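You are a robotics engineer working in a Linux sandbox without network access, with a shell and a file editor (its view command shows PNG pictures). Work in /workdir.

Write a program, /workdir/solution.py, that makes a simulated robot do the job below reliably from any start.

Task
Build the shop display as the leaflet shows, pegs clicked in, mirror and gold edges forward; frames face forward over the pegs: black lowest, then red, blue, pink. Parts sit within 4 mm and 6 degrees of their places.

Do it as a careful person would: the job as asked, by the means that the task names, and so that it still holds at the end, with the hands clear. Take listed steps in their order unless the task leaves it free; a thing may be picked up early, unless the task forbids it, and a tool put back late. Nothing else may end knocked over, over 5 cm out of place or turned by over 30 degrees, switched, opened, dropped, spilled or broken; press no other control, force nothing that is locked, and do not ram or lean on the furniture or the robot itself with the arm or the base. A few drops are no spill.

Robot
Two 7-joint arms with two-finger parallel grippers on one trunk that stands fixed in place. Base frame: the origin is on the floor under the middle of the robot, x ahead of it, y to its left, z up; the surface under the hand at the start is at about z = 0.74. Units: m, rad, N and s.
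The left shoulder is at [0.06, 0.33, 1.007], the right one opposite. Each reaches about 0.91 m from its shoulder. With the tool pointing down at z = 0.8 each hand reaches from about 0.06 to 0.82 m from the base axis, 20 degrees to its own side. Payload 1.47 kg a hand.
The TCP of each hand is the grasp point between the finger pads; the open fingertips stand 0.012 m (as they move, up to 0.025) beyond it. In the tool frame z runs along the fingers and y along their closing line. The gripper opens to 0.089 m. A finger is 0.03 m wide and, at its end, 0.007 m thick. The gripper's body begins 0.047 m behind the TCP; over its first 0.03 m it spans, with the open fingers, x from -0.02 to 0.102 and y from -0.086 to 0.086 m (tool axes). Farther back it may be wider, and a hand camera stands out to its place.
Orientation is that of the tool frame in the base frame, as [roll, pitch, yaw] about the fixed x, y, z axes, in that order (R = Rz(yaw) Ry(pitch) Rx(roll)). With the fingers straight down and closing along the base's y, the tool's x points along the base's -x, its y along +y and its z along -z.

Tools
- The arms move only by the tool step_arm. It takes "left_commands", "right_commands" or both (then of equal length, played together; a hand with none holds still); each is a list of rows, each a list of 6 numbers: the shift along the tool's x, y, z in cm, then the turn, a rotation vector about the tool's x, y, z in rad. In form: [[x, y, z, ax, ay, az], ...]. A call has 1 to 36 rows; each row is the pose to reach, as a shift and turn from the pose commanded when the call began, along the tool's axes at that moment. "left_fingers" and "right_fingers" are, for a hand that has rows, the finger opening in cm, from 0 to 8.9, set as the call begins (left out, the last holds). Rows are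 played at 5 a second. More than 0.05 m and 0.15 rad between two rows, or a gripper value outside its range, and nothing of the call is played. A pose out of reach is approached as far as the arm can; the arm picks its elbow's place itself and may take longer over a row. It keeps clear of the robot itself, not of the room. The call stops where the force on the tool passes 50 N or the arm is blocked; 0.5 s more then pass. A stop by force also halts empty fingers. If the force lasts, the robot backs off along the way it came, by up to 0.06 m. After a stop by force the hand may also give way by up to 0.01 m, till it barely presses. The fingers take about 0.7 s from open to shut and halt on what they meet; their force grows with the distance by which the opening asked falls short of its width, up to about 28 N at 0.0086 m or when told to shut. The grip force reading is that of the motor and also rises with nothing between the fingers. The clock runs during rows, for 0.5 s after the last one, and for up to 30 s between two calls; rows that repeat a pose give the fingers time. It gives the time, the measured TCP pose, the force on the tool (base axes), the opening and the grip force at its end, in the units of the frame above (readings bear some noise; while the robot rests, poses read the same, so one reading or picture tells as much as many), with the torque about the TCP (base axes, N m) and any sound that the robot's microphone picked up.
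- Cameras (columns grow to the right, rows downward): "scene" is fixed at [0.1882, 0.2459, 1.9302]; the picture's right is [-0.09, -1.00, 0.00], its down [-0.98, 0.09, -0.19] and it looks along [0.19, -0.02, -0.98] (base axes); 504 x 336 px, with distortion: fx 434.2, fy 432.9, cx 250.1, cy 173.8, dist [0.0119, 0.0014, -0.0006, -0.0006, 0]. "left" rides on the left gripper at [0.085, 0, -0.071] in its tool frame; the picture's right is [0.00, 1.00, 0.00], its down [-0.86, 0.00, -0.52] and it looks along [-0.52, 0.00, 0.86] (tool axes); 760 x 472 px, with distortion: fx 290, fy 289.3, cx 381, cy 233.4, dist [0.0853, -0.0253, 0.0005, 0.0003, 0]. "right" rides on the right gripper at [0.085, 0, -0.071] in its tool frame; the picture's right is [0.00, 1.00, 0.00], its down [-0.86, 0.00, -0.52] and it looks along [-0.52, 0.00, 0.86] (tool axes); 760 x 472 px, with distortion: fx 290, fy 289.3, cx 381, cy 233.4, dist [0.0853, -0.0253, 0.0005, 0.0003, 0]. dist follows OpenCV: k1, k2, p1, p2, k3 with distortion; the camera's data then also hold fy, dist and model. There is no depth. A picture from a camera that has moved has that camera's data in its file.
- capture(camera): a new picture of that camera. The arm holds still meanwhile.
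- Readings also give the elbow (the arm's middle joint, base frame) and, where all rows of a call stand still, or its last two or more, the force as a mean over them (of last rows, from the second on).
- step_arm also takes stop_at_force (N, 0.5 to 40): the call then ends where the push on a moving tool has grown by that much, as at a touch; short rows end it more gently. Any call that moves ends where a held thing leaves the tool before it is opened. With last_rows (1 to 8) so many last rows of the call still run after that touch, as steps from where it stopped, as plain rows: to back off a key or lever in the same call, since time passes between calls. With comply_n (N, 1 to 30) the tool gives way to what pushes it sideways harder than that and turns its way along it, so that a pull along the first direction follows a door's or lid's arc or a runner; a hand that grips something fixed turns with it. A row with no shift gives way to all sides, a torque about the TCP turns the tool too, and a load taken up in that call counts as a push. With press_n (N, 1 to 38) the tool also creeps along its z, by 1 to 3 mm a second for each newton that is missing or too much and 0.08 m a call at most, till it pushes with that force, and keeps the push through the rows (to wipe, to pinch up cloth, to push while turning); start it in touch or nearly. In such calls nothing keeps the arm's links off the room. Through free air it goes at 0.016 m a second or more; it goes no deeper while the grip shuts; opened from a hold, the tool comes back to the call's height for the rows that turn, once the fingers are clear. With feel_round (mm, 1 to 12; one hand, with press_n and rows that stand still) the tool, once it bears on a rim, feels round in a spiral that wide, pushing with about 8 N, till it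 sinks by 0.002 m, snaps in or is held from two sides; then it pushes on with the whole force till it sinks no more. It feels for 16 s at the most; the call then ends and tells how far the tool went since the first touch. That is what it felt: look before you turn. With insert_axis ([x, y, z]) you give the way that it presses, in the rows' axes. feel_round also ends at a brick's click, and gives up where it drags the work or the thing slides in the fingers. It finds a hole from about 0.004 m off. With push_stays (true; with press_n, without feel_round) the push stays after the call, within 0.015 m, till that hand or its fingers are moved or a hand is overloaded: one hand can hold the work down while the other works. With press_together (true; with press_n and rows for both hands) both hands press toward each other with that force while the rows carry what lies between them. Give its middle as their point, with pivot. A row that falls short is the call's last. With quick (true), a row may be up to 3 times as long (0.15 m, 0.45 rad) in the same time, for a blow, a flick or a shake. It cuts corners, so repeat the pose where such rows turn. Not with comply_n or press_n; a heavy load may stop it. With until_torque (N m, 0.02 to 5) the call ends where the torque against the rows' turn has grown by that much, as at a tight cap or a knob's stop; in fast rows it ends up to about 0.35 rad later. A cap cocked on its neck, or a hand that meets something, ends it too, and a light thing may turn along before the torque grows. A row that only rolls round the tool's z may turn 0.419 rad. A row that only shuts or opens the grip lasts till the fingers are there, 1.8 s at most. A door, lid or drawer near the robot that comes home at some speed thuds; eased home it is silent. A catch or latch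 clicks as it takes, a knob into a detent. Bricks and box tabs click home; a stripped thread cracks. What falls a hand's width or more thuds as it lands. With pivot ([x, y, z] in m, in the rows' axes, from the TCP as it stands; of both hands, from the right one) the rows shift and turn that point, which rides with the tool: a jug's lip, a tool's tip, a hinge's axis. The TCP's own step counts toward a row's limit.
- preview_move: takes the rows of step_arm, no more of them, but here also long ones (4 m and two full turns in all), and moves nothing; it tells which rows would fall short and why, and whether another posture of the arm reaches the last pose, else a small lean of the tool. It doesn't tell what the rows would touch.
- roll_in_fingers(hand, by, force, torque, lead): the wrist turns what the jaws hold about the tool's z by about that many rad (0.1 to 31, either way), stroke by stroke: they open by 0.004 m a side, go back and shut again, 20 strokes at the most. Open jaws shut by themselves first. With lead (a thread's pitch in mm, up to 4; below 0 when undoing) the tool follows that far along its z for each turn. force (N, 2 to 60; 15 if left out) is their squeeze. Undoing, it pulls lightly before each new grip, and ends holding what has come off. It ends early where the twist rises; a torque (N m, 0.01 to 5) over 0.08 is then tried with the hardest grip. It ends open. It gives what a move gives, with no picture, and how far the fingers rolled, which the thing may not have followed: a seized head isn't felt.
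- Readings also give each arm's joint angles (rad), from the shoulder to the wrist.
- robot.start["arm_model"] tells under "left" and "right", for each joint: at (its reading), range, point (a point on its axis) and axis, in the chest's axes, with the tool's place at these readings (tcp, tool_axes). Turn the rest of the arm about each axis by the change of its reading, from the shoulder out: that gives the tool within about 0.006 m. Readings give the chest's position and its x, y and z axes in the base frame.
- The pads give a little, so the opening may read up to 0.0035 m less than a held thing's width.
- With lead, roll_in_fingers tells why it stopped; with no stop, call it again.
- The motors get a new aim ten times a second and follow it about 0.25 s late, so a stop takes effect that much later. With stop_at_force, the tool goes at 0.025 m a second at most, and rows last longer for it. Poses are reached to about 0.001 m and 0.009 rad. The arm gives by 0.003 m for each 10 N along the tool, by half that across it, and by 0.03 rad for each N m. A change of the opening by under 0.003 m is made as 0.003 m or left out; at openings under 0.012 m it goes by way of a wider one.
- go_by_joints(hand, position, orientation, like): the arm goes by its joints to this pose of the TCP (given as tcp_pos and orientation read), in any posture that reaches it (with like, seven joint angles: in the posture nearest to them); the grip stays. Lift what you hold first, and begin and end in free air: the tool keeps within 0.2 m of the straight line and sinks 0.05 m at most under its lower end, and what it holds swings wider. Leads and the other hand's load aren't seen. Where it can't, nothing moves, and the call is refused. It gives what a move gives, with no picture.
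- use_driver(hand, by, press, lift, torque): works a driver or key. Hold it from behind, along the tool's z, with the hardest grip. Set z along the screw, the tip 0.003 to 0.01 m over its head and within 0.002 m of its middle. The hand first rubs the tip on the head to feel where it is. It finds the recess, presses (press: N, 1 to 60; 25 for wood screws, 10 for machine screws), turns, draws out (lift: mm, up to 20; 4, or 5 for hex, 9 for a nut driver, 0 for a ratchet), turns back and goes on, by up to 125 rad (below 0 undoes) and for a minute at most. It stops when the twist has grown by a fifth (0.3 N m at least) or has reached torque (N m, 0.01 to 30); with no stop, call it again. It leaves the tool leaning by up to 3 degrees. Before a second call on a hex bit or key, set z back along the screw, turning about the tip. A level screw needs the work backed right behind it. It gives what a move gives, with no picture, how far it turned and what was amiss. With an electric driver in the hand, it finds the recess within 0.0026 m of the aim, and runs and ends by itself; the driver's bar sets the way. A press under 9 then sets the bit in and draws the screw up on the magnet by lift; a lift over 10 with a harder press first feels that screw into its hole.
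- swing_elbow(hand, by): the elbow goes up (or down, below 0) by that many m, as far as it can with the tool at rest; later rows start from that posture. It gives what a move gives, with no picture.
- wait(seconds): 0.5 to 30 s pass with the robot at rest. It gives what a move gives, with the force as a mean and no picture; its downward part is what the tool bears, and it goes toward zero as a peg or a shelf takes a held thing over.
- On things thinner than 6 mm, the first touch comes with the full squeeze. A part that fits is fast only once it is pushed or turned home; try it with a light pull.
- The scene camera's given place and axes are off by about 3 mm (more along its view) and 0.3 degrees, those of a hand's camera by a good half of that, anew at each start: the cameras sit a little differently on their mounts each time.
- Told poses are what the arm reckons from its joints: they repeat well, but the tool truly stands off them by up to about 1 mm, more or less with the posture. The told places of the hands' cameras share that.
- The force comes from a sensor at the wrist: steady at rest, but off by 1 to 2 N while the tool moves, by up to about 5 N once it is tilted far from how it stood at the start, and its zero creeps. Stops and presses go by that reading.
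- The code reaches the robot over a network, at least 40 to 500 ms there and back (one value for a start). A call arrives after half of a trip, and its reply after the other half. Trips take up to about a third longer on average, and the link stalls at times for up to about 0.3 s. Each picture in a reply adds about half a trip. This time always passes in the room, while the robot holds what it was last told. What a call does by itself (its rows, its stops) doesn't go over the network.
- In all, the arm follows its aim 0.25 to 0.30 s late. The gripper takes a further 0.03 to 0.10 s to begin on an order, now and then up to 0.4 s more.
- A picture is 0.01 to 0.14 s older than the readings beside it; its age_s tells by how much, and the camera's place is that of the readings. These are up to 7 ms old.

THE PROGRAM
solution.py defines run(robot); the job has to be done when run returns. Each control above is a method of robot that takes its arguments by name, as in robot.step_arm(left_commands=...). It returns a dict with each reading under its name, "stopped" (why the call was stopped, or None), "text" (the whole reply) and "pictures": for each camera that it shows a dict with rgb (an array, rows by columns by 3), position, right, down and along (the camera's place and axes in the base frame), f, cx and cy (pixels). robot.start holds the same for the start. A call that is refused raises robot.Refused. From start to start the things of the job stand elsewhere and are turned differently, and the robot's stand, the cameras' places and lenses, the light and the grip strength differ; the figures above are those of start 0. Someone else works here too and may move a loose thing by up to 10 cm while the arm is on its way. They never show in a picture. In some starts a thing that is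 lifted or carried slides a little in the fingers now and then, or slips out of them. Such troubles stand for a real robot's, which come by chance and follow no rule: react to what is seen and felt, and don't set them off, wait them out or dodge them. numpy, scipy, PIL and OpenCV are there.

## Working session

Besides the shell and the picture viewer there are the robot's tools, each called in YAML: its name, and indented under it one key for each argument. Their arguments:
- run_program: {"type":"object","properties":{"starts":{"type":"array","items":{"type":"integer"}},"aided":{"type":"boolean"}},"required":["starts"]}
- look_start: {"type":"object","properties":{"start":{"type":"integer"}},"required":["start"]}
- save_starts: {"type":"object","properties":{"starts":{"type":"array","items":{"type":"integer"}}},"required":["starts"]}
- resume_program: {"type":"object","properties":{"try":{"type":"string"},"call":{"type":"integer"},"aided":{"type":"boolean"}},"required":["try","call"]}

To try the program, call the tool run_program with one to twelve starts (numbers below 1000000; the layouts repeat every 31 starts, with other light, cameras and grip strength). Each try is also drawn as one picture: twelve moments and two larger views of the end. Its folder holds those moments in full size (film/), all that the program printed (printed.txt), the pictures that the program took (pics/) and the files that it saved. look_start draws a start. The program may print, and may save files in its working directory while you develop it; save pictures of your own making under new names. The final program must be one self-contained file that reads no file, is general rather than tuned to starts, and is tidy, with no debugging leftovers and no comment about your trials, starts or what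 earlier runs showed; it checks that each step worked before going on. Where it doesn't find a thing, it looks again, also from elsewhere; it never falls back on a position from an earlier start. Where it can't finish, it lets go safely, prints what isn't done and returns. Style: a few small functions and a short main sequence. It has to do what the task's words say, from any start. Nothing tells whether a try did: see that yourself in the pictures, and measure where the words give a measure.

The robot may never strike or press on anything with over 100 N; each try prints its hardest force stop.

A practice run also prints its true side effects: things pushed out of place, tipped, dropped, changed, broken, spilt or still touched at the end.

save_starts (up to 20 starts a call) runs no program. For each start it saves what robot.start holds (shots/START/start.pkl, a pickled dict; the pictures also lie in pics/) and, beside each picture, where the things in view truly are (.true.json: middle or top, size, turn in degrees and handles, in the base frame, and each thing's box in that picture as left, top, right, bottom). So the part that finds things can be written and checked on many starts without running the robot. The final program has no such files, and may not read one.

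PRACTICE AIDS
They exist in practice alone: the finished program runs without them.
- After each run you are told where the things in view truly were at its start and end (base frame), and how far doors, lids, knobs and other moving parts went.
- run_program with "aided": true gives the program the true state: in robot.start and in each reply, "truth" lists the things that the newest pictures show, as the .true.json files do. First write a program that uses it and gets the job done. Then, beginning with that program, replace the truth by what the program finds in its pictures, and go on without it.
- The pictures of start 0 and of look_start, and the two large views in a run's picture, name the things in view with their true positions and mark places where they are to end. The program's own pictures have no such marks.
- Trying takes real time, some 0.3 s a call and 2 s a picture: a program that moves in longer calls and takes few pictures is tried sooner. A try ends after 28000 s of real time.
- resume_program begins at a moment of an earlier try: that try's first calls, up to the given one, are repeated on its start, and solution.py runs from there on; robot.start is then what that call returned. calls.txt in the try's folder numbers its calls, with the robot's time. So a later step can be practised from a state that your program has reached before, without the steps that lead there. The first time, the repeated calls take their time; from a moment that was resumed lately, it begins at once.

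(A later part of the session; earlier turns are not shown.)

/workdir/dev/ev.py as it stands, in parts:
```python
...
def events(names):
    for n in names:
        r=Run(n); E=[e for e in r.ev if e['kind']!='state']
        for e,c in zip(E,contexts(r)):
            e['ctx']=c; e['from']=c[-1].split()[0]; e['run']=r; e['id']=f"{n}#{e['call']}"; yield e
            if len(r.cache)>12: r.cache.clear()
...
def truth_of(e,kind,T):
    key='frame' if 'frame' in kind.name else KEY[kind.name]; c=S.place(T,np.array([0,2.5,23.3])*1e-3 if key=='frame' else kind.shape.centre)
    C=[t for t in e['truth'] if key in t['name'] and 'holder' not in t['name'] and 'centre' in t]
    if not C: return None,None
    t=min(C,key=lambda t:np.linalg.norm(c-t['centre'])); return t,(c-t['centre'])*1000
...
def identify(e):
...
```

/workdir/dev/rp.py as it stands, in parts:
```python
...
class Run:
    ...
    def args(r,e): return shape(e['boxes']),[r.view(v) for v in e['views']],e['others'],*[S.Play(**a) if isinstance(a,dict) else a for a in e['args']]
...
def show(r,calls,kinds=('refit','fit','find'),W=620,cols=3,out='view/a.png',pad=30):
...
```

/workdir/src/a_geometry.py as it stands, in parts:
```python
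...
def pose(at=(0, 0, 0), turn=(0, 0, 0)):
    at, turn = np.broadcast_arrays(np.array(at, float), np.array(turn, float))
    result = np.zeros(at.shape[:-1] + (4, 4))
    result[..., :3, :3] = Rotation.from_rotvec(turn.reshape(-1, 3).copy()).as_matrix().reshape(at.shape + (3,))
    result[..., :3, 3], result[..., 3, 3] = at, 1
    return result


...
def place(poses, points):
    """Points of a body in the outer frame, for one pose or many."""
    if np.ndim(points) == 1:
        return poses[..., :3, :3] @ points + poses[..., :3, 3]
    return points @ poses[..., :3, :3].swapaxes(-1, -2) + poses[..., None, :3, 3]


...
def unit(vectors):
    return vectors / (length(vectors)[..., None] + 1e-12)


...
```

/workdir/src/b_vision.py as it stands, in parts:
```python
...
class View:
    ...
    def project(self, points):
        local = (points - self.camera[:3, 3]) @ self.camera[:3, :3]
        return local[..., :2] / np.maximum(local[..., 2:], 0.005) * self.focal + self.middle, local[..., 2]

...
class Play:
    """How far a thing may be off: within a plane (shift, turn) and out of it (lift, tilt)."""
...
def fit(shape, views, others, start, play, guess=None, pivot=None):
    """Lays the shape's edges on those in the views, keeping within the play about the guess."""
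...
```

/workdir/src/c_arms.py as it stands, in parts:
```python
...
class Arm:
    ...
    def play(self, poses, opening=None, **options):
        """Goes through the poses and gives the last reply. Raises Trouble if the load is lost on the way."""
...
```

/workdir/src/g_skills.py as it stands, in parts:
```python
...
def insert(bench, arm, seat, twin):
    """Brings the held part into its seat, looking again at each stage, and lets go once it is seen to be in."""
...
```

```bash
cd /workdir && cat dev/ev.py dev/rp.py dev/lg.py sub.py; cat dev/dry.py; cat dev/both.sh; ls runs | tail -20
```

```text
import sys; sys.path.insert(0,'/workdir/dev'); from rp import *
KEY={'plinth':'plinth','side panel':'side panel','shelf':'shelf','peg':'peg','mirror':'mirror panel','header':'header','name plate':'name plate'}
def contexts(r):
    "for each vision event: the function it was called from and the log line of that"
    out=[]; stack={}
    for l in open(r.dir+'/log.txt'):
        if l[7:8]!='#': continue
        s=l[12:]; d=len(s)-len(s.lstrip()); s=s.strip(); stack[d]=s
        if re.match(r'(re)?fit |find ',s) and 'share' in s: out.append([stack.get(k,'') for k in range(d)])
    return out
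def events(names):
    for n in names:
        r=Run(n); E=[e for e in r.ev if e['kind']!='state']
        for e,c in zip(E,contexts(r)):
            e['ctx']=c; e['from']=c[-1].split()[0]; e['run']=r; e['id']=f"{n}#{e['call']}"; yield e
            if len(r.cache)>12: r.cache.clear()
def kind_of(e):
    sh=shape(e['boxes'])
    for k in S.KINDS.values():
        if k.shape is sh: return k
    return S.KINDS['plinth'] if e['boxes']['paint'][0]=='wood' else None
def truth_of(e,kind,T):
    key='frame' if 'frame' in kind.name else KEY[kind.name]; c=S.place(T,np.array([0,2.5,23.3])*1e-3 if key=='frame' else kind.shape.centre)
    C=[t for t in e['truth'] if key in t['name'] and 'holder' not in t['name'] and 'centre' in t]
    if not C: return None,None
    t=min(C,key=lambda t:np.linalg.norm(c-t['centre'])); return t,(c-t['centre'])*1000
def stats(label,D):
    D=np.array(D); print(f'{label:28s} n={len(D):3d} mean',D.mean(0),'sd',D.std(0),'p90',np.percentile(abs(D),90,axis=0),'max',abs(D).max(0))
SEATS=S.leaflet_seats(); OLD={'plinth':4,'side panel':11,'shelf':5,'peg':12,'mirror':3,'header':1,'name plate':1}
def identify(e):
    "kind and present shape for an event"
    if 'names' in e:
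        n=e['names']
        if isinstance(n,str): return (S.KINDS[n],S.KINDS[n].shape) if n in S.KINDS else (None,None)
        return (S.KINDS['plinth'] if n and n[0]==0 else None),n and S.shape_of(*(SEATS[k] for k in n))
    b=e['boxes']; p=b['paint'][0]
    if e['from']=='seat_pose': return None,None
    if p=='wood':
        n=list(np.cumsum([OLD[s.kind.name] for s in SEATS[:14]])); 
        return S.KINDS['plinth'],S.shape_of(*SEATS[:n.index(len(b))+1]) if len(b) in n else None
    for k in S.KINDS.values():
        if k.shape.boxes['paint'][0]==p and len(b)==len(k.shape.boxes): return k,k.shape
    return None,None
# replay helpers for traced runs
import sys; sys.path.insert(0,'/workdir'); sys.path.insert(0,'/workdir/dev')
from dv import *; from geo import loadpic; from mont import mont; import pickle,re,time
S=load('h'); np.set_printoptions(precision=2,suppress=True,linewidth=170)
class Run:
    def __init__(r,name):
        r.dir='/workdir/runs/'+(name if 'start' in name else name.replace('_','_start')); r.ev=[]; f=open(r.dir+'/events.pkl','rb')
        while True:
            try: r.ev.append(pickle.load(f))
            except Exception: break
        mine=[f'{int(m[1]):03d}_{m[2]}' for m in (re.match(r'\s*\d+ #(\d+)\s+picture (\w+)',l) for l in open(r.dir+'/log.txt')) if m]
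        files=sorted((p[:-4] for p in glob.glob(r.dir+'/pics/*.png') if not p.split('/')[-1].startswith('000')),key=lambda p:int(p.split('/')[-1].split('_')[0]))
        r.files=dict(zip(mine,files)); r.cache={}
    def view(r,v):
        key=(v[0],v[1].tobytes())
        if key not in r.cache: r.cache[key]=S.View(loadpic(r.files[v[0]]),*v[1:])
        return r.cache[key]
    def at(r,call,kind=None): return [e for e in r.ev if e['call']==call and e['kind']!='state' and kind in (None,e['kind'])]
    def args(r,e): return shape(e['boxes']),[r.view(v) for v in e['views']],e['others'],*[S.Play(**a) if isinstance(a,dict) else a for a in e['args']]
    def pic(r,call): return [f for k,f in r.files.items() if int(k.split('_')[0])==call][0]+'.png'
    def bench(r,call,name=None):
        e=[e for e in r.ev if e['kind']=='state' and e['call']<=call and name in (None,e['name'])][-1]; s=int(r.dir.split('start')[1])%31
        class R: start=pickle.load(open(f'/workdir/shots/{s}/start.pkl','rb'))
        B=S.Bench(R); B.outline=e['outline']; kinds={**S.KINDS,**{k.name:k for g in S.STOCK for k,_ in g}}
        for n,p,l,f,k in e['things']:
            B.things.append(S.Thing(kinds[n],p,l,f))
            if k is not None: B.seats[k].thing=B.things[-1]
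        for a,(aim,q,w,m,g) in zip(B.arms,e['arms']): a.aim=a.pose=aim; a.joints=q; a.width=w; a.mount=m; a.gain=g
        return B
_shapes={}
def shape(boxes):
    for sh in [k.shape for k in S.KINDS.values()]:
        if sh.boxes.shape==boxes.shape and (sh.boxes['paint']==boxes['paint']).all() and np.abs(sh.boxes['pose']-boxes['pose']).max()<0.002: return sh
    if boxes.tobytes() not in _shapes: _shapes[boxes.tobytes()]=S.Shape(boxes)
    return _shapes[boxes.tobytes()]
def ov(v,items,others=None,sc=2,crop=True,pad=40):
    im=overlay(S,v,items,others,sc)[::-1,::-1]
    if crop:
        px,d=v.project(np.concatenate([S.place(T,sh.corners) for sh,T in items])); px=px[d>0.02]
        if len(px):
            a=np.clip(px.min(0)-pad,0,[700,420]).astype(int)*sc; b=np.maximum(np.clip(px.max(0)+pad,0,[760,472]).astype(int)*sc,a+50); im=im[a[1]:b[1],a[0]:b[0]]
    return im.copy()
def show(r,calls,kinds=('refit','fit','find'),W=620,cols=3,out='view/a.png',pad=30):
    ims,labels=[],[]
    for c in calls:
        c,idx=(c if isinstance(c,tuple) else (c,None))
        for k,e in enumerate(r.at(c)):
            if e['kind'] in kinds and (idx is None or k==idx):
                sh,vs,others,*_=r.args(e)
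                for v in vs[:3]:
                    im=ov(v,[(sh,e['result']['pose'])],others,3,True,pad); s=min(W/im.shape[1],W*0.65/im.shape[0])
                    ims.append(cv2.resize(im,None,fx=s,fy=s,interpolation=cv2.INTER_AREA if s<1 else cv2.INTER_CUBIC)); labels.append(f"{c}.{k} {e['result']['matched']/(e['result']['expected']+4):.2f}")
    mont(ims,min(cols,len(ims)),out,labels=labels)
if __name__=='__main__':
    show(Run(sys.argv[1]),[tuple(map(int,a.split('.'))) if '.' in a else int(a) for a in sys.argv[2:]])
import sys,re
# lg.py RUN from to : compact log
run=sys.argv[1]; a=int(sys.argv[2]) if len(sys.argv)>2 else 0; b=int(sys.argv[3]) if len(sys.argv)>3 else 10**9; deep=int(sys.argv[4]) if len(sys.argv)>4 else 99
out=[]
for l in open('/workdir/runs/'+run.replace('_','_start')+'/log.txt'):
    m=re.match(r'\s*(\d+) #(\d+)\s*?( *)(\S.*)',l[:].rstrip())
    if not m: out.append(l.rstrip()); continue
    t,c=int(m[1]),int(m[2]); s=m[4]; depth=len(l[12:])-len(l[12:].lstrip())
    if not a<=c<=b or depth>deep and 'TROUBLE' not in s: continue
    if s.startswith(('picture','seat_pose')): continue
    s=re.sub(r' cpu 0\.\d','',s); s=re.sub(r' q\(.*\)','',s); s=re.sub(r'; the commanded pose.*','',s); s=re.sub(r'stopped in row (\d+) \(\w+ hand\):',r'STOP\1',s)
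    s=s.replace('the force on the tool changed by as much as was asked','touch').replace('stop_at_force','saf').replace('refit share ','').replace('(0 0 0) yaw 0.0 tilt 0.0','').replace('est-true','e-t').replace('-0.0','0').replace('0.0 ','0 ')
    if out and (s.startswith('=') or m[4].startswith('refit') and re.search(r'\btrack',out[-1]) and 'moved' not in out[-1] or m[4].startswith('step') and re.match(r'\S+ +(move|close_on|let_go|feel_down)',out[-1])): out[-1]+=' '+s
    else: out.append(f'{c}'+' '*(1+depth)+s)
print('\n'.join(out))
def sub(f,a,b):
    f='/workdir/src/'+f if '/' not in f else f
    s=open(f).read(); assert s.count(a)==1,(f,s.count(a),a); open(f,'w').write(s.replace(a,b))
def between(f,a,b,new):
    f='/workdir/src/'+f if '/' not in f else f
    s=open(f).read(); assert s.count(a)==1,(f,s.count(a),a); i=s.index(a); j=s.index(b,i+1) if b else len(s); open(f,'w').write(s[:i]+new+s[j:])
# dry run: exact kinematics, perception that confirms what is believed
import sys; sys.path.insert(0,'/workdir'); sys.path.insert(0,'/workdir/dev')
L=list(map(int,sys.argv[1:])); sys.argv=['x']; from off import *; import traceback
from scipy.spatial.transform import Rotation
class Mock:
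    def __init__(m,B): m.B=B; m.t=0; m.pics=0; m.next_width=None; m.state={a.side:[a.aim.copy(),a.joints.copy(),0.089] for a in B.arms}
    def reply(m,text=''):
        r=dict(stopped=None,text=text)
        for s,(T,q,w) in m.state.items(): r.update({s+'_tcp_pos':T[:3,3],s+'_orientation':Rotation.from_matrix(T[:3,:3]).as_euler('xyz'),s+'_joint angles':q,s+'_gripper_width':w,s+'_force':np.zeros(3)})
        return r
    def step_arm(m,**k):
        for a in m.B.arms:
            rows=k.get(a.side+'_commands')
            if rows is None: continue
            st=m.state[a.side]; rows=np.array(rows); P=st[0]@S.pose(rows[:,:3]/100,rows[:,3:]); assert len(rows)<=36
            d,an=S.offset(np.r_[st[0][None],P[:-1]],P); assert d.max()<0.0501 and an.max()<0.1501,(d.max(),an.max())
            q,ok=a.chain.solve(P[-1:]); 
            if not ok[0]: print('  unreachable?',P[-1,:3,3])
            st[0],st[1]=P[-1],q[0]; m.t+=len(rows)*0.2+0.8
            f=k.get(a.side+'_fingers')
            if f is not None: st[2]=f/100 if f>0 else m.next_width if m.next_width else st[2] if a.held else 0
        return m.reply('heard: snap' if k.get('stop_at_force',0)>17 else '')
LOG=[]
def note(name):
    f=getattr(S,name)
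    def g(*a):
        t=[x for x in a if isinstance(x,(S.Thing,S.Seat))]; LOG.append(dict(set_aside='ASIDE:',unblock='UNBLOCK:',draw_display='DRAW',put_down='put',hand_over='H',insert='',seek='SEEK:')[name]+(t[0].kind.name[:3] if t else ''))
        if name=='draw_display': B=a[0]; LOG[-1]+=str(((B.site-B.plinth.pose)[:2,3]*1000).round())+f'{np.degrees(S.turn_of(B.site@S.inverse(B.plinth.pose))[2]):.0f}'
        return f(*a)
    setattr(S,name,g)
for n in 'set_aside unblock draw_display put_down hand_over insert'.split(): note(n)
co=S.close_on
def close_on(arm,thing,grasp):
    arm.robot.next_width=grasp['width']
    try: co(arm,thing,grasp)
    finally: arm.robot.next_width=None
S.close_on=close_on
def look(B,arm): arm.robot.pics+=1; return types.SimpleNamespace(camera=arm.pose@arm.mount)
S.Bench.look=look; S.overview=lambda B:[]; S.survey=lambda B,v:None
S.refit=lambda shape,views,others,starts,play,roam:S.Fit(starts[0],90,100); S.fit=lambda shape,views,others,start,play:S.Fit(start,90,100)
def seek(B,t):
    sp=S.free_spots(B,t,t.kind.resting[0],B.boxes(t),50); t.pose=sp[np.argmin(sp[:,0,3]+abs(sp[:,1,3]))]; t.lost=False; LOG.append('SEEK:'+t.kind.name[:3])
S.seek=seek; S.print=lambda *a:LOG.append('['+' '.join(map(str,a))+']')
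Bench=S.Bench
for s in L:
    S.Bench=Bench; B=scene(s); m=Mock(B); LOG.clear(); t0=time.time()
    for a in B.arms: a.robot=m
    class F:
        park=Bench.park
        def __new__(c,r): return B
    S.Bench=F
    try: S.run(m)
    except Exception: traceback.print_exc()
    print(f'{s:2d}',' '.join(LOG),f'robot {m.t:.0f}s pics {m.pics} cpu {time.time()-t0:.0f}s',flush=True)
#!/bin/bash
# both.sh script starts...
s=$1; shift; a=(); b=(); k=0
for x in "$@"; do if ((k++%2)); then b+=($x); else a+=($x); fi; done
export OMP_NUM_THREADS=1
python $s ${a[@]} > /tmp/s0.txt 2>&1 & python $s ${b[@]} > /tmp/s1.txt 2>&1; wait; cat /tmp/s0.txt /tmp/s1.txt
011_start29
011_start4
012_start0
012_start1
012_start2
012_start4
013_start0
013_start1
014_start0
014_start26
014_start6
014_start7
015_start0
015_start1
015_start11
015_start15
015_start26
015_start4
015_start6
015_start9
```

```bash
cd /workdir && cat > /tmp/th.py <<'E'
import sys; sys.path.insert(0,'/workdir/dev'); from ev import *
MM=.001
for e in events(['015_0','015_1','015_4','015_6','015_9','015_11','015_15','015_26']):
    if e['from']!='track_held': continue
    kind,sh=identify(e)
    if kind is None or kind.name!='side panel': continue
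    r=e['run']; _,vs,others,starts,play,roam=r.args(e); T=starts[0]
    t,d0=truth_of(e,kind,T)
    if t is None: continue
    tight=S.Play(.25*MM,.5*MM/sh.size,play.lift,play.tilt,play.normal)
    f1=S.fit(sh,vs,others,T,tight); down=-S.unit(S.Z-play.normal*play.normal[2])
    fs=[S.fit(sh,vs,others,S.pose(k*MM*down)@T,play) for k in (0,4,8,12)]
    def s(f): return f"{f.share:.2f}/{f.expected} {np.round(truth_of(e,kind,f.pose)[1],1)}"
    print(e['id'],'prior',np.round(d0,1),'tight',s(f1),'wide',s(fs[0]),'|',' '.join(f'{f.share:.2f}({truth_of(e,kind,f.pose)[1][2]:.0f})' for f in fs[1:]))
E
OMP_NUM_THREADS=1 python /tmp/th.py 2>&1 | sed 's/  */ /g' | head -120
```

```text
015_0#26 prior [ 0.8 0.2 -0.1] tight 0.78/26 [ 0.8 0.2 -0.1] wide 0.79/24 [ 0.6 0.3 -0.2] | 0.73(-3) 0.74(-4) 0.68(-6)
015_0#28 prior [ 0.4 0.2 -0.5] tight 0.75/24 [ 0.3 0.1 -0.4] wide 0.77/24 [ 0.2 0.1 -0.4] | 0.73(-4) 0.70(-5) 0.65(-7)
015_0#31 prior [-1.1 0.1 -1. ] tight 0.74/24 [-0.9 0.1 -1.2] wide 0.71/26 [-0.6 0.1 -1. ] | 0.72(-3) 0.65(-6) 0.58(-9)
015_0#44 prior [1.1 0.2 3.9] tight 0.55/26 [1.2 0.1 3.9] wide 0.79/28 [1.2 0.1 0.5] | 0.77(-0) 0.78(-3) 0.75(-5)
015_0#46 prior [ 0.5 -0.7 -0.4] tight 0.79/28 [ 0.4 -0.7 -0.4] wide 0.81/30 [ 0.2 -0.7 -0.5] | 0.76(-4) 0.71(-6) 0.70(-9)
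015_0#49 prior [-1. -0.6 -1.3] tight 0.73/30 [-0.7 -0.5 -1.4] wide 0.77/28 [-0.1 -0.5 -0.4] | 0.74(-3) 0.69(-7) 0.67(-10)
015_1#26 prior [-0.4 -0.2 -1.7] tight 0.80/28 [-0.4 -0.2 -1.6] wide 0.81/28 [-0.4 -0.2 -1.1] | 0.76(-4) 0.71(-5) 0.54(-12)
015_1#28 prior [-0.7 -0.3 -1.4] tight 0.77/28 [-0.7 -0.4 -1.4] wide 0.77/28 [-0.8 -0.4 -1.4] | 0.75(-2) 0.67(-6) 0.57(-11)
015_1#31 prior [-0.3 -0.3 -1.6] tight 0.67/28 [-0.1 -0.4 -1.6] wide 0.69/28 [ 0.1 -0.4 -1.2] | 0.68(-5) 0.65(-6) 0.67(-7)
015_1#34 prior [-1. -0.3 -1.7] tight 0.78/28 [-1. -0.2 -1.7] wide 0.78/28 [-1. -0.2 -1.7] | 0.73(-5) 0.70(-6) 0.66(-8)
015_1#36 prior [-0.7 0.4 -0.6] tight 0.76/28 [-0.7 0.4 -0.6] wide 0.75/28 [-0.8 0.4 -0.7] | 0.70(-4) 0.70(-5) 0.66(-6)
015_1#39 prior [-1. -0.3 -1.3] tight 0.75/28 [-1.3 -0.2 -1.2] wide 0.78/28 [-1.7 -0.1 -1.6] | 0.73(-5) 0.70(-6) 0.63(-7)
015_1#52 prior [-0.2 0. -1.5] tight 0.80/28 [-0.2 -0.1 -1.4] wide 0.83/28 [-0.2 -0.1 -1.2] | 0.79(-2) 0.64(-6) 0.51(-11)
015_1#54 prior [-0.1 -0.3 -1. ] tight 0.79/28 [-0.1 -0.3 -1. ] wide 0.79/28 [-0.2 -0.3 -1.2] | 0.78(-2) 0.66(-6) 0.59(-10)
015_1#57 prior [-0.4 0.3 -1.5] tight 0.71/28 [-0.1 0.3 -1.6] wide 0.75/27 [ 0.3 0.2 -0.9] | 0.75(-2) 0.63(-6) 0.54(-11)
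015_4#26 prior [-0.9 0.2 -0.1] tight 0.72/29 [-0.8 0. -0.4] wide 0.75/32 [-1. -0. -0.4] | 0.74(-0) 0.40(-9) 0.39(-9)
015_4#28 prior [-1. -0. -0.4] tight 0.75/32 [-1. -0. -0.4] wide 0.75/32 [-1.1 -0. -0.4] | 0.51(-4) 0.40(-9) 0.36(-9)
015_4#31 prior [-1.4 -0.3 -0.1] tight 0.55/33 [-1.4 0. -0.1] wide 0.67/33 [-1. 0. -0.1] | 0.60(-2) 0.37(-6) 0.26(-11)
015_4#48 prior [-0.8 -0.1 2.3] tight 0.41/24 [-0.8 -0.1 2.3] wide 0.46/24 [ 0. -0.1 2.3] | 0.39(-2) 0.37(-7) 0.37(-9)
015_4#50 prior [0.5 0.5 1.3] tight 0.43/24 [0.5 0.4 1.3] wide 0.44/24 [0.3 0.4 1.1] | 0.40(-3) 0.39(-8) 0.37(-10)
015_4#53 prior [-0.8 0.1 -1.1] tight 0.37/20 [-0.8 0.2 -1.2] wide 0.38/20 [-1.4 0.2 -1. ] | 0.30(-5) 0.27(-11) 0.30(-12)
015_4#56 prior [-1.1 0. -0.1] tight 0.41/24 [-1.1 0. -0.1] wide 0.40/24 [-0.5 0. -0.4] | 0.44(-3) 0.34(-10) 0.41(-12)
015_4#58 prior [ 1.5 -0.7 -1.5] tight 0.47/26 [ 1.6 -0.7 -1.5] wide 0.45/26 [ 1.2 -0.7 -1.2] | 0.41(-4) 0.34(-12) 0.34(-14)
015_4#61 prior [-0.5 0.3 -2.8] tight 0.33/22 [-0.5 0.3 -2.8] wide 0.39/21 [ 0. 0.3 -1. ] | 0.32(-7) 0.27(-14) 0.32(-16)
015_4#64 prior [-0.2 -0.7 -0.3] tight 0.45/25 [-0.2 -0.7 -0.3] wide 0.51/25 [ 0.5 -0.7 -0. ] | 0.57(-1) 0.32(-10) 0.35(-12)
015_4#66 prior [ 1.5 0.1 -1.3] tight 0.47/25 [ 1.5 0.1 -1.3] wide 0.47/25 [ 1.4 0.1 -1.4] | 0.43(-4) 0.46(-6) 0.30(-13)
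015_4#69 prior [-0.2 -0.4 -3.3] tight 0.37/21 [-0.2 -0.4 -3.3] wide 0.53/25 [ 0.1 -0.3 -1.1] | 0.38(-6) 0.24(-11) 0.25(-15)
015_4#72 prior [ 0.2 0. -0.4] tight 0.51/29 [ 0.2 0.1 -0.4] wide 0.52/29 [ 0.6 0.1 -0.6] | 0.53(-2) 0.48(-4) 0.24(-12)
015_4#74 prior [ 1.7 -0.2 -1.1] tight 0.54/29 [ 1.7 -0.2 -1.1] wide 0.53/29 [ 1.6 -0.2 -1. ] | 0.54(-2) 0.46(-5) 0.29(-13)
015_4#77 prior [-0.1 0.4 -3.2] tight 0.36/25 [-0.1 0.4 -3.2] wide 0.38/21 [1.3 0.5 0.3] | 0.26(-7) 0.20(-11) 0.19(-15)
015_4#80 prior [ 3.1 -0. 9. ] tight 0.30/27 [ 3.1 -0.1 9. ] wide 0.30/28 [ 3.6 -0.1 9.8] | 0.38(5) 0.33(-0) 0.34(-3)
015_4#82 prior [ 4.3 -0.2 8.7] tight 0.25/29 [ 4.3 -0.2 8.7] wide 0.25/30 [ 3.2 -0.2 8. ] | 0.36(4) 0.26(-0) 0.26(-3)
015_4#86 prior [3.8 1.1 8.9] tight 0.28/197 [3.8 0.8 8.9] wide 0.22/28 [3.6 1.1 8.9] | 0.31(4) 0.24(1) 0.29(-3)
015_4#89 prior [13.4 0.1 -4.2] tight 0.30/197 [13.3 0.7 -4.3] wide 0.30/197 [12.5 0.7 -3.9] | 0.23(-9) 0.20(-12) 0.26(-16)
015_4#91 prior [11.1 0.8 -3. ] tight 0.36/175 [11.1 0.9 -3. ] wide 0.36/174 [10.8 0.9 -2.8] | 0.28(-7) 0.22(-10) 0.32(-15)
015_4#95 prior [11.3 1.1 1.6] tight 0.24/30 [11.3 1.1 1.6] wide 0.21/197 [11.7 0.5 1.9] | 0.25(-1) 0.34(-7) 0.29(-10)
015_4#99 prior [-10. -2.5 0.9] tight 0.20/33 [-10. -2.6 0.9] wide 0.23/176 [-10.6 -1.9 1. ] | 0.21(-3) 0.26(-6) 0.24(-11)
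015_6#84 prior [ 0.6 -0.2 -0.3] tight 0.80/25 [ 0.7 -0.4 -0.3] wide 0.80/25 [ 0.5 -0.4 -0.6] | 0.76(-1) 0.66(-6) 0.54(-10)
015_6#86 prior [-0.2 -0.3 -0.4] tight 0.73/25 [-0.2 -0.3 -0.4] wide 0.73/25 [-0.3 -0.3 -0.5] | 0.73(-1) 0.61(-7) 0.55(-11)
015_6#89 prior [-0.7 -0.6 -1.1] tight 0.71/26 [-0.5 -0.6 -1.1] wide 0.74/26 [-0.1 -0.6 -0.4] | 0.70(-2) 0.64(-6) 0.44(-12)
015_6#92 prior [-15. -1.1 8.9] tight 0.50/29 [-15. -0.9 9. ] wide 0.65/29 [-13.9 -1. 11.6] | 0.61(9) 0.46(2) 0.45(-2)
015_6#95 prior [-8.6 0.1 -6.6] tight 0.67/104 [-8.7 0.1 -6.6] wide 0.68/102 [-9.3 0.1 -6.2] | 0.65(-10) 0.62(-14) 0.63(-19)
015_6#97 prior [-8.5 -0.6 -6.2] tight 0.62/105 [-8.4 -0.5 -6.2] wide 0.65/100 [-7.3 -0.3 -6.2] | 0.61(-10) 0.60(-15) 0.61(-20)
015_6#99 prior [ -6.5 -0.1 -22. ] tight 0.41/62 [ -6.4 -0.5 -21.9] wide 0.40/63 [ -6.3 -0.5 -21.5] | 0.39(-23) 0.39(-24) 0.30(-36)
015_6#102 prior [-14.5 -0.5 6. ] tight 0.73/85 [-14.3 -0.4 6.1] wide 0.77/81 [-14.9 -0.3 10.1] | 0.74(5) 0.68(3) 0.67(-3)
015_6#104 prior [-15.1 -0.1 10.1] tight 0.56/36 [-15. -0.1 10.1] wide 0.61/33 [-13.7 -0.1 9.7] | 0.62(8) 0.64(5) 0.64(1)
015_6#108 prior [-16.9 -1.1 10.2] tight 0.47/36 [-16.8 -0.9 10.2] wide 0.52/37 [-15.5 -0.9 9.3] | 0.51(7) 0.43(3) 0.41(-1)
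015_6#110 prior [-16.4 -0.5 3.5] tight 0.37/39 [-16.6 -0.5 3.5] wide 0.36/38 [-16.8 -0.5 2.7] | 0.41(-1) 0.41(-7) 0.42(-8)
015_6#114 prior [ -9.7 0.3 -12. ] tight 0.38/44 [ -9.6 0.2 -12. ] wide 0.39/46 [-10.1 0.2 -12.1] | 0.37(-16) 0.39(-20) 0.37(-23)
015_6#116 prior [ -2. 0.3 -17.5] tight 0.46/54 [ -2. 0.3 -17.5] wide 0.45/51 [ -2.9 0.3 -15.7] | 0.43(-20) 0.42(-24) 0.38(-28)
015_6#119 prior [ -2. -0.3 -27.1] tight 0.38/58 [ -2.1 -0.4 -27.1] wide 0.39/58 [ -3.3 -0.2 -26.8] | 0.39(-31) 0.34(-35) 0.35(-38)
015_9#26 prior [ 0.5 0.5 -1.1] tight 0.78/24 [ 0.4 0.4 -1. ] wide 0.78/24 [ 0.2 0.4 -1.1] | 0.76(-2) 0.66(-5) 0.56(-11)
015_9#28 prior [ 0.1 -0.1 -0.5] tight 0.72/24 [ 0.1 -0.1 -0.5] wide 0.74/24 [ 0.1 -0.1 -0.4] | 0.70(-3) 0.66(-4) 0.63(-6)
015_9#31 prior [-0.4 -0.5 -0.7] tight 0.75/24 [-0.5 -0.4 -0.7] wide 0.76/24 [-0.4 -0.4 -0.5] | 0.73(-3) 0.70(-4) 0.66(-6)
015_9#34 prior [-0.2 0.5 -0. ] tight 0.77/23 [-0.2 0.5 -0. ] wide 0.77/23 [0. 0.5 0.3] | 0.76(-1) 0.69(-3) 0.59(-7)
015_9#37 prior [ -8.4 -0. -14.1] tight 0.50/44 [ -8.4 0.1 -14.1] wide 0.47/34 [ -8.2 0. -13.5] | 0.46(-16) 0.50(-21) 0.43(-24)
015_9#39 prior [ -8. -0.2 -19.1] tight 0.43/45 [ -7.9 0. -19.1] wide 0.43/45 [ -7.5 -0. -18.4] | 0.43(-19) 0.37(-26) 0.37(-29)
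015_9#42 prior [ -0.2 0.8 -21.7] tight 0.40/55 [ -0.2 0.6 -21.7] wide 0.39/55 [ -0.3 0.6 -21.7] | 0.40(-23) 0.39(-24) 0.35(-37)
015_9#44 prior [ 0.5 0.2 -22.7] tight 0.40/61 [ 0.5 0.2 -22.7] wide 0.41/61 [ 1.3 0.2 -20. ] | 0.34(-23) 0.36(-31) 0.36(-33)
015_9#47 prior [ -4.4 0.5 -27.7] tight 0.45/86 [ -4.4 0.9 -27.7] wide 0.40/74 [ -3.2 0.8 -30.8] | 0.47(-31) 0.37(-37) 0.36(-38)
015_9#50 prior [ 2.4 0.6 -30.7] tight 0.51/74 [ 2.4 0.6 -30.7] wide 0.50/76 [ 2.5 0.6 -30.8] | 0.48(-34) 0.44(-40) 0.43(-42)
015_9#53 prior [ 5. -0. -47.2] tight 0.44/88 [ 5. -0. -47.1] wide 0.43/87 [ 5. -0. -47.1] | 0.44(-51) 0.41(-57) 0.46(-60)
015_9#55 prior [ -1.8 1.3 -46.9] tight 0.59/97 [ -1.7 1.2 -46.8] wide 0.55/87 [ -2.2 1.2 -46. ] | 0.58(-49) 0.52(-53) 0.45(-58)
015_9#58 prior [ 5.8 1.7 -44.6] tight 0.47/87 [ 5.8 1.7 -44.7] wide 0.52/88 [ 5.1 1.6 -44.1] | 0.51(-48) 0.53(-52) 0.55(-53)
015_9#73 prior [-0. -0. -0.9] tight 0.57/42 [-0.1 -0. -1. ] wide 0.65/42 [ 1.4 -0. -1.1] | 0.72(-5) 0.58(-5) 0.44(-11)
015_9#75 prior [ 1.5 0.9 -0.2] tight 0.65/42 [ 1.5 1. -0.2] wide 0.64/42 [ 1.5 1. -0.1] | 0.64(-3) 0.63(-4) 0.39(-11)
015_9#78 prior [ 1.5 0.3 -0.4] tight 0.61/42 [ 1.1 0.3 -0.6] wide 0.61/42 [ 1. 0.3 -0.6] | 0.63(-1) 0.56(-3) 0.41(-10)
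015_9#91 prior [ 1.7 1. -2.6] tight 0.55/23 [ 1.6 0.9 -2.5] wide 0.64/23 [ 3.8 0.9 -4.9] | 0.62(-7) 0.65(-11) 0.57(-13)
015_9#93 prior [ 0.2 0. -3.3] tight 0.58/26 [ 0.2 0.1 -3.3] wide 0.64/24 [-0.1 0.1 -3.7] | 0.65(-7) 0.64(-11) 0.61(-13)
015_9#96 prior [ 0.1 1.2 -7.2] tight 0.36/25 [ 0.1 1.4 -7.2] wide 0.46/24 [ 1.8 1.4 -8.5] | 0.45(-11) 0.45(-16) 0.46(-18)
015_9#99 prior [ -7.4 0.4 -28.7] tight 0.38/48 [ -7.5 0.6 -28.7] wide 0.40/46 [ -7.5 0.6 -28.6] | 0.45(-33) 0.42(-37) 0.35(-40)
015_11#27 prior [ 0.9 0.3 -0.2] tight 0.80/28 [ 0.8 0.3 -0.2] wide 0.79/28 [ 0.6 0.3 -0.1] | 0.76(-3) 0.78(-4) 0.63(-9)
015_11#29 prior [ 0.2 1.1 -0.3] tight 0.77/28 [ 0.2 1.1 -0.2] wide 0.79/28 [0.2 1. 0.1] | 0.78(-1) 0.69(-5) 0.56(-10)
015_11#32 prior [-0.3 1.3 -0.5] tight 0.67/25 [-0.1 1.1 -0.6] wide 0.76/25 [ 0.9 1.2 -1.2] | 0.76(-3) 0.56(-10) 0.63(-10)
015_11#35 prior [0.7 0.3 0.1] tight 0.79/25 [0.7 0.2 0.2] wide 0.77/25 [0.5 0.2 0.1] | 0.80(-1) 0.64(-7) 0.59(-10)
015_11#37 prior [-0.1 0.9 0.8] tight 0.78/24 [-0.1 0.9 0.7] wide 0.75/25 [-0.2 0.9 0.4] | 0.77(-1) 0.71(-5) 0.63(-7)
015_11#40 prior [ 0.1 0.4 -1.1] tight 0.68/26 [ 0.4 0.4 -1.2] wide 0.71/24 [1.2 0.4 0. ] | 0.69(-4) 0.63(-7) 0.55(-12)
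015_11#53 prior [ 0.2 0.8 -0.3] tight 0.77/26 [ 0.1 0.8 -0.3] wide 0.78/27 [-0.1 0.8 -0.5] | 0.74(-3) 0.76(-5) 0.59(-9)
015_11#55 prior [-0.1 0.1 -0.3] tight 0.76/27 [-0.1 0.2 -0.3] wide 0.76/27 [-0.1 0.2 -0.1] | 0.71(-1) 0.65(-6) 0.58(-9)
015_11#58 prior [-1.2 1.2 -1.2] tight 0.74/28 [-0.9 1.1 -1.3] wide 0.78/28 [-0.4 1.2 -0.4] | 0.77(-2) 0.66(-7) 0.60(-10)
015_15#27 prior [0.1 0.6 0.3] tight 0.81/26 [0.1 0.7 0.3] wide 0.82/26 [-0. 0.7 0.1] | 0.83(-3) 0.78(-4) 0.71(-5)
015_15#29 prior [ 0.1 0.6 -0.1] tight 0.78/26 [ 0.1 0.5 -0.1] wide 0.79/26 [-0.1 0.5 -0.2] | 0.78(-4) 0.71(-5) 0.70(-5)
015_15#32 prior [-0.6 0.1 -0.8] tight 0.76/26 [-0.4 0.2 -0.8] wide 0.79/26 [-0.2 0.1 -0.3] | 0.78(-1) 0.63(-8) 0.60(-9)
015_15#45 prior [0.7 0.1 0.5] tight 0.79/26 [0.7 0.1 0.5] wide 0.79/26 [0.5 0.1 0.5] | 0.78(-0) 0.64(-5) 0.55(-9)
015_15#47 prior [ 0.5 0. -0.1] tight 0.75/26 [ 0.5 -0. -0.1] wide 0.76/26 [ 0.4 -0. -0.3] | 0.77(-1) 0.69(-6) 0.62(-9)
015_15#50 prior [-0.4 0.1 -1. ] tight 0.71/26 [-0.1 0.1 -1. ] wide 0.76/26 [ 0.3 0.1 -0.2] | 0.75(-1) 0.65(-8) 0.58(-11)
015_26#26 prior [-0.3 0.4 -2. ] tight 0.77/28 [-0.3 0.5 -1.9] wide 0.80/26 [ 0.2 0.5 -0.7] | 0.79(-4) 0.75(-4) 0.69(-6)
015_26#28 prior [-0.6 0.2 -0.4] tight 0.79/24 [-0.6 0.2 -0.4] wide 0.79/24 [-0.7 0.2 -0.3] | 0.75(-3) 0.73(-4) 0.69(-5)
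015_26#31 prior [-0.7 -0. -0.4] tight 0.76/24 [-0.5 -0.1 -0.5] wide 0.77/25 [-0.3 -0.1 -0.1] | 0.71(-3) 0.63(-5) 0.57(-9)
015_26#34 prior [-0.5 -0.2 -0. ] tight 0.76/24 [-0.5 -0.2 0. ] wide 0.76/24 [-0.6 -0.2 0. ] | 0.74(-1) 0.67(-4) 0.57(-10)
015_26#36 prior [-0.4 -0.6 -0.4] tight 0.74/24 [-0.4 -0.6 -0.4] wide 0.75/25 [-0.6 -0.6 -0.7] | 0.68(-2) 0.63(-6) 0.55(-10)
015_26#40 prior [-0.4 0.1 -1.1] tight 0.69/26 [-0.5 0.1 -1.1] wide 0.78/26 [-0.8 0.1 -0.2] | 0.73(-2) 0.74(-3) 0.60(-6)
015_26#44 prior [-1.1 0.1 -0.5] tight 0.77/24 [-1.1 0.1 -0.5] wide 0.78/24 [-0.9 0.1 -0.4] | 0.74(-2) 0.77(-2) 0.69(-4)
015_26#46 prior [-0.7 -0.4 0.3] tight 0.78/24 [-0.7 -0.4 0.3] wide 0.79/24 [-0.7 -0.4 0.2] | 0.80(-1) 0.77(-2) 0.55(-9)
015_26#49 prior [-0.2 0.5 -0.5] tight 0.75/26 [ 0.1 0.4 -0.6] wide 0.78/27 [ 0.5 0.4 -0.1] | 0.75(-2) 0.70(-4) 0.67(-6)
015_26#52 prior [ 0.4 0.7 -0.1] tight 0.76/25 [ 0.4 0.7 -0.1] wide 0.79/24 [ 0.2 0.7 -0.3] | 0.77(-2) 0.71(-4) 0.63(-8)
015_26#54 prior [-0.3 0.1 -0.4] tight 0.74/24 [-0.3 0.1 -0.4] wide 0.75/25 [-0.4 0.1 -0.5] | 0.68(-2) 0.66(-4) 0.63(-6)
015_26#57 prior [-1. -0. -1.1] tight 0.75/26 [-1.2 -0. -1. ] wide 0.77/26 [-1.2 -0. -0.7] | 0.75(-2) 0.68(-6) 0.54(-11)
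015_26#60 prior [-0.7 -0.4 -0.2] tight 0.76/24 [-0.7 -0.4 -0.2] wide 0.78/24 [-0.4 -0.4 0.3] | 0.75(-1) 0.75(-2) 0.66(-5)
015_26#62 prior [ 0.3 -0.2 -0.1] tight 0.77/25 [ 0.3 -0.2 -0.1] wide 0.78/25 [ 0.2 -0.2 -0.4] | 0.76(-1) 0.60(-5) 0.55(-9)
015_26#65 prior [-1. -0.5 -0.3] tight 0.77/24 [-1.2 -0.5 -0.2] wide 0.77/24 [-1.3 -0.5 -0.3] | 0.67(-3) 0.70(-5) 0.61(-6)
015_26#68 prior [-0.3 0.4 0.1] tight 0.78/25 [-0.2 0.4 0.1] wide 0.79/25 [-0.1 0.4 0.3] | 0.76(-1) 0.69(-4) 0.61(-6)
015_26#70 prior [-0.3 -0.1 -0.2] tight 0.83/27 [-0.3 -0.1 -0.2] wide 0.84/27 [-0.3 -0.1 -0.2] | 0.84(-1) 0.66(-4) 0.65(-5)
015_26#74 prior [-0.3 -0.6 -1.2] tight 0.69/29 [-0.1 -0.6 -1.3] wide 0.71/29 [ 0.4 -0.7 -0.5] | 0.73(-1) 0.61(-6) 0.48(-9)
015_26#78 prior [0.9 0.1 4.2] tight 0.50/26 [0.9 0. 4.1] wide 0.75/26 [1.3 0.1 0.8] | 0.70(0) 0.66(-1) 0.71(-5)
015_26#92 prior [ 0.3 -0.8 0.3] tight 0.84/34 [ 0.2 -0.8 0.4] wide 0.84/34 [ 0.1 -0.8 0.3] | 0.77(-2) 0.70(-6) 0.66(-8)
015_26#94 prior [ 0.1 -0.6 -0.3] tight 0.85/34 [ 0.1 -0.5 -0.3] wide 0.86/32 [ 0. -0.5 -0.3] | 0.77(-3) 0.74(-5) 0.72(-7)
015_26#97 prior [-0.3 -0. -1. ] tight 0.71/36 [-0.1 -0. -1. ] wide 0.75/35 [ 0.3 -0.1 -0. ] | 0.67(-3) 0.62(-7) 0.54(-10)
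015_26#110 prior [ 0.6 -0.2 -0.1] tight 0.82/28 [ 0.7 -0.2 -0.1] wide 0.83/29 [ 0.6 -0.2 -0.4] | 0.75(-3) 0.74(-4) 0.71(-5)
015_26#112 prior [-0.2 -0.1 -0.1] tight 0.82/28 [-0.2 -0.1 -0.1] wide 0.82/28 [-0.2 -0.1 -0.1] | 0.75(-3) 0.71(-4) 0.68(-7)
015_26#114 prior [-0.1 0.3 -0.1] tight 0.81/27 [-0.1 0.2 -0.1] wide 0.81/27 [-0. 0.2 -0. ] | 0.68(-3) 0.67(-4) 0.68(-6)
```

```bash
cd /workdir && grep -n "peg" runs/015_start0/log.txt | head -20; python dev/lg.py 015_0 105 140 | cut -c1-220 | tail -50
```

```text
75:    37 #18     peg (355 311 746) yaw -85.3 tilt 90.0 
76:    37 #18     peg (338 168 746) yaw 155.7 tilt 90.0 
77:    37 #18     peg (316 -151 746) yaw -23.1 tilt 90.0 
78:    37 #18     peg (739 -28 746) yaw -69.1 tilt 90.0 
528:   228 #119 bring seat peg (0 -88 42)
529:   228 #119  best_plan peg@(312 -160 746)
531:   228 #119  take_hold peg@(312 -160 746) left grasp at(0 0 11) z(0.00 -0.91 -0.42) x(0.00 0.42 -0.91) w13
536:   236 #122   track peg@(312 -160 746)
539:   236 #122   TROUBLE the peg is not where it was
541:   236 #122 bring seat peg (0 -88 42)
542:   236 #122  best_plan peg@(311 -165 746)
544:   236 #122  take_hold peg@(311 -165 746) right grasp at(0 0 -5) z(0.00 -1.00 0.00) x(0.00 -0.00 -1.00) w13
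551:   249 #126   track peg@(311 -165 746)
559:   253 #128   track peg@(312 -160 746)
562:   253 #128   close_on right peg@(312 -160 746)
105   step l n=11 saf=6 -> (586.2 555.1 766.4) F(0.1 0 -0.3) w61.9
106   track shelf@(586 555 754) 0.65 of 88 moved (0 0 0.1) (0 0 0) = 1 (586 555 751) yaw -109.3 tilt 0.2 | e-t (-0.5 -0.3 -0.3) yaw -109.0 tilt 0
106   close_on left shelf@(586 555 754) step l n=2 fingers=0 -> (586.1 555.1 766.3) F(0 -0.2 0.2) w47.6 step l n=6  -> (586.4 555.4 806.3) F(0.1 0.1 -0.9) w47.6
108  insert left seat shelf (0 73 126) 
108   move left (581 199 912) yaw 89.7 tilt 179.9 step l n=15  -> (581.2 199.6 911.4) F(0.2 0.2 -0.5) w47.6 
110   track_held left 0.60 of 84 moved (0 -0.1 0.1) (-0.1 0.2 0) = 1 (581 199 896) yaw -90.4 tilt 0.3 | e-t (0.2 -0.7 -1.1) yaw -90 tilt 0
110    track plinth@(513 199 749) 0.004 0.71 of 171 moved (0 -0.3 -1.2) (-0.1 -0.1 0.0) = 1 (513 199 739) yaw -90.3 tilt 0.1 | e-t (-0.4 -1.2 -1.1) yaw -90 tilt 0
110    fit share 0.61 of 61 moved (0.1 -0.2 -0.6) (-0.5 0.1 -0.3) = (586 199 864) yaw -90.5 tilt 0.6
111   step l n=5 saf=5 -> (581.7 199.2 889.2) F(0.4 0 -0.7) w47.6
112   track_held left 0.62 of 84 moved (0 0 -0.1) (0 -0.2 0) = 1 (582 199 874) yaw -90.4 tilt 0.9 | e-t (-0.3 -0.2 -0.4) yaw -90 tilt 1
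112    track plinth@(513 199 749) 0.004 0.65 of 162 moved (-0.5 0.3 -0.7) (-0.1 0 0.2) = 1 (512 199 739) yaw -90.1 tilt 0.1 | e-t (-0.9 -0.9 -0.6) yaw -90 tilt 0
112    fit share 0.48 of 70 moved (1.1 -1.9 0.1) (-1.7 -0.5 -0.2) = (586 198 866) yaw -90.3 tilt 1.8
113   step l n=9 saf=4 -> (584.8 199.7 885.5) F(-0.7 -0.1 0.0) w47.6 STOP8 touch
113   feel_down left 12 step l n=5 press_n=12 feel_round=3 -> (585.0 199.4 880.0) F(6.0 -0.2 6.1) w48.1 step l n=1  -> (584.5 199.7 880.3) F(7.3 0 1.8) w48.1
116   track_held left 0.50 of 82 moved (0 0 0.3) (1.0 -0.3 -0.1) = 1 (585 199 865) yaw -89.9 tilt 0.4 | e-t (-0.5 -0.8 -1.0) yaw -90 tilt 0
116    track plinth@(512 199 749) 0.004 0.57 of 153 moved (0.2 0.3 -0.8) (0 0 0.0) = 1 (512 199 739) yaw -90.1 tilt 0 | e-t (-0.7 -0.5 -0.7) yaw -90 tilt 0
116    fit share 0.43 of 45 moved (0.8 -1.3 0.1) (-1.0 -0.4 0) = (586 199 866) yaw -90.1 tilt 1.0
116   misfit 0.46 (-0.5 -1.3 -0.3) (0 0.9 0.2)
116   let_go left step l n=2 fingers=5.5 -> (584.7 199.6 880.2) F(-0.1 0.3 -0.1) w55.1 step l n=5  -> (581.3 200.4 927.1) F(0.3 -0.1 -0.5) w55.1
119  confirm seat shelf (0 73 126) shelf@(585 199 868)
119   sits_right seat shelf (0 73 126) shelf@(585 199 868)
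119     track plinth@(512 199 749) 0.004 0.73 of 225 moved (0 -0.7 -0.7) (-0.1 -0.1 0) = 1 (512 199 739) yaw -90.1 tilt 0.1 | e-t (-0.6 -1.3 -0.6) yaw -90 tilt 0
119     fit share 0.55 of 94 moved (0.4 -0.5 -1.1) (-0.7 0.2 -0.3) = (586 198 864) yaw -90.4 tilt 0.7
119    0.58 of 82 moved (0.7 -0.3 -0.1) (-0.2 0.2 -0.1)
119    misfit 0.48 (-0.6 -0.7 1.2) (0.3 0.5 0.4) = 1 (585 199 865) yaw -90.1 tilt 0.3 | e-t (0.2 -1.1 -0.1) yaw -90 tilt 0
119 bring seat peg (0 -88 42)
119  best_plan peg@(312 -160 746) = plan 15.1 left grasp at(0 0 11) z(0.00 -0.91 -0.42) x(0.00 0.42 -0.91) w13 spot (577 -116 746) yaw 152.4 tilt 90 cpu 1.3
119  take_hold peg@(312 -160 746) left grasp at(0 0 11) z(0.00 -0.91 -0.42) x(0.00 0.42 -0.91) w13
119   move left (311 -162 819) yaw 66.9 tilt 155.0 0.029 step l n=18 fingers=2.9 -> (310.7 -165.5 821.1) F(0.3 0.1 -0.7) w29.1  step l n=5 fingers=2.9 -> (311.9 -161.9 819.6) F(-0.3 0.2 -0.2) w29.1
122   track peg@(312 -160 746) 0.62 of 204 moved (-1.1 -4.5 -3.1) (170.3 -50.4 -0.8) = 1 (309 -175 746) yaw 170.1 tilt 90 | e-t (-1.2 -2.9 0.2) yaw 81.0 tilt 90
122   TROUBLE the peg is not where it was
122 empty_hands
122 bring seat peg (0 -88 42)
122  best_plan peg@(311 -165 746) = plan 10.7 right grasp at(0 0 -5) z(0.00 -1.00 0.00) x(0.00 00 -1.00) w13 > left grasp at(0 0 15) z(0.00 00 -1.00) x(0.00 -1.00 0.00) w13 cpu 1.3
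122  take_hold peg@(311 -165 746) right grasp at(0 0 -5) z(0.00 -1.00 0.00) x(0.00 00 -1.00) w13
122   move left (300 620 1120) yaw 154.2 tilt 180.0 step l n=27  -> (303.2 619.6 1120.6) F(0.1 0.1 -0.4) w29.1  step l n=3  -> (300.3 620.2 1120.2) F(-0.1 0.2 0.0) w29.1
124   move right (308 -180 815) yaw -99.9 tilt 180 0.025 step r n=18 fingers=2.5 -> (307.4 -180.6 814.2) F(0.1 -0.4 0.0) w24.7 
126   track peg@(311 -165 746) 0.64 of 189 moved (1.3 4.8 -4.0) (-2.2 0.2 2.6) = 1 (311 -171 746) yaw 172.8 tilt 90 | e-t (0.1 1.9 0.2) yaw 81.0 tilt 90
126   track red frame@(361 -188 763) 0.53 of 268 moved (-0.1 0.1 0.5) (0.1 0.1 -0.2) = 1 (352 -188 740) yaw -91.0 tilt 0 | e-t (1.1 0.5 -0.2) yaw -91.0 tilt 0
127   step r n=13 saf=6 -> (310.5 -175.7 765.6) F(0.1 -0.4 0.7) w24.7 STOP13 touch
128   track peg@(312 -160 746) 0.53 of 136 moved (0 0.4 -3.0) (-3.0 0.8 -1.3) = 1 (311 -170 746) yaw 171.5 tilt 90 | e-t (0.1 2.3 0.2) yaw 81.0 tilt 90
128   close_on right peg@(312 -160 746) step r n=2 fingers=0 -> (310.5 -175.7 765.9) F(-0.2 -0.2 0.7) w12.7 step r n=6  -> (310.1 -175.8 805.7) F(-0.1 -0.5 0.1) w12.7
130  hand_over plan 10.7 right grasp at(0 0 -5) z(0.00 -1.00 0.00) x(0.00 00 -1.00) w13 > left grasp at(0 0 15) z(0.00 00 -1.00) x(0.00 -1.00 0.00) w13
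130   move right (614 -237 902) yaw -94.2 tilt 158.5 step r n=12  -> (614.0 -235.5 900.7) F(0.3 -1.0 0.1) w12.7 
131   take_over right left grasp at(0 0 15) z(0.00 00 -1.00) x(0.00 -1.00 0.00) w13
132    track_held right 0.37 of 102 moved (0.3 -0.7 -2.1) (-3.4 0.6 -1.3) = 1 (619 -225 883) yaw 171.7 tilt 75.4 | e-t (0.8 2.7 -1.8) yaw -131.0 tilt 72
132    move left (625 -157 901) yaw 45.5 tilt 104.6 0.025 step l n=26 fingers=2.5 -> (623.1 -156.1 896.9) F(0.2 -0.1 -0.4) w25.2 
```

```bash
cd /workdir && python - <<'E'
import sys; sys.path.insert(0,'dev'); from rp import *
r=Run('015_0'); show(r,[122,(126,0),128,132],W=500,cols=2,pad=14)
E
```

```text
(no output)
```

View /workdir/view/a.png

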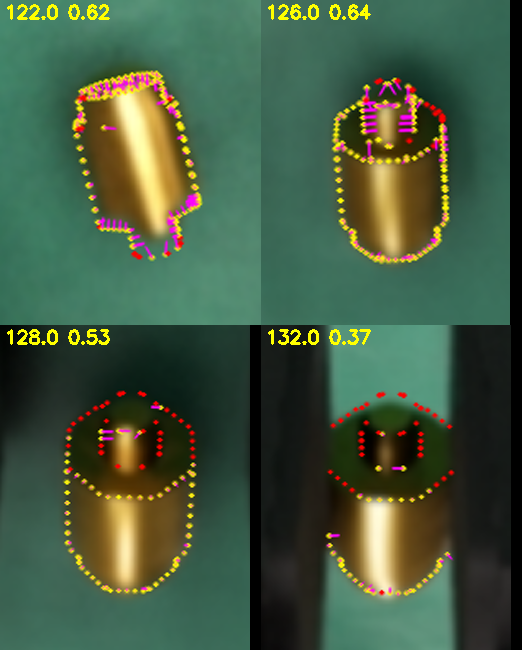

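```bash
cd /workdir && python - <<'E'
import sys; sys.path.insert(0,'dev'); from rp import *
r=Run('015_0')
for c in (126,128,132):
    e=r.at(c)[0]; sh,vs,*_=r.args(e); v=vs[0]; T=e['result']['pose']
    for p in ((5,0,5),(-5,0,5),(0,5,5),(0,-5,5),(0,0,0),(6,0,12),(0,6,12)):
        px=v.project(S.place(T,np.array(p)*1e-3))[0].round().astype(int); h=v.hsv[px[1],px[0]]
        print(c,p,v.rgb[px[1],px[0]],int(h[0])*360//256,round(h[1]/256,2),round(h[2]/256*v.gain,2),end=' | ')
    print()
print([t for t in e['truth'] if 'peg' in t['name']])
E
```

```text
126 (5, 0, 5) [23 35  7] 85 0.8 0.15 | 126 (-5, 0, 5) [38 51 18] 82 0.64 0.22 | 126 (0, 5, 5) [73 52  4] 42 0.94 0.32 | 126 (0, -5, 5) [98 93 43] 54 0.56 0.43 | 126 (0, 0, 0) [32 48 15] 88 0.68 0.21 | 126 (6, 0, 12) [45 48 24] 67 0.5 0.21 | 126 (0, 6, 12) [200 167  76] 43 0.62 0.87 | 
128 (5, 0, 5) [29 37  7] 75 0.81 0.16 | 128 (-5, 0, 5) [30 37  7] 74 0.81 0.16 | 128 (0, 5, 5) [81 51  4] 36 0.95 0.35 | 128 (0, -5, 5) [32 44  9] 80 0.79 0.19 | 128 (0, 0, 0) [32 44  9] 80 0.79 0.19 | 128 (6, 0, 12) [69 61 34] 46 0.5 0.3 | 128 (0, 6, 12) [244 220 153] 43 0.37 1.07 | 
132 (5, 0, 5) [30 47 14] 91 0.7 0.21 | 132 (-5, 0, 5) [26 45  9] 91 0.8 0.2 | 132 (0, 5, 5) [43 41  5] 56 0.88 0.19 | 132 (0, -5, 5) [35 69 23] 104 0.66 0.3 | 132 (0, 0, 0) [38 69 18] 97 0.73 0.3 | 132 (6, 0, 12) [35 30 19] 40 0.46 0.15 | 132 (0, 6, 12) [206 176 105] 42 0.49 0.9 | 
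[{'name': 'nose peg', 'centre': [0.619, -0.218, 0.887], 'size': [0.013, 0.013, 0.021], 'yaw': -131.0, 'tilt': 72, 'foot_top_z': [0.876, 0.897]}, {'name': 'nose peg', 'centre': [0.344, 0.31, 0.746], 'size': [0.013, 0.013, 0.021], 'yaw': -173.0, 'tilt': 90, 'foot_top_z': [0.74, 0.753]}]
```

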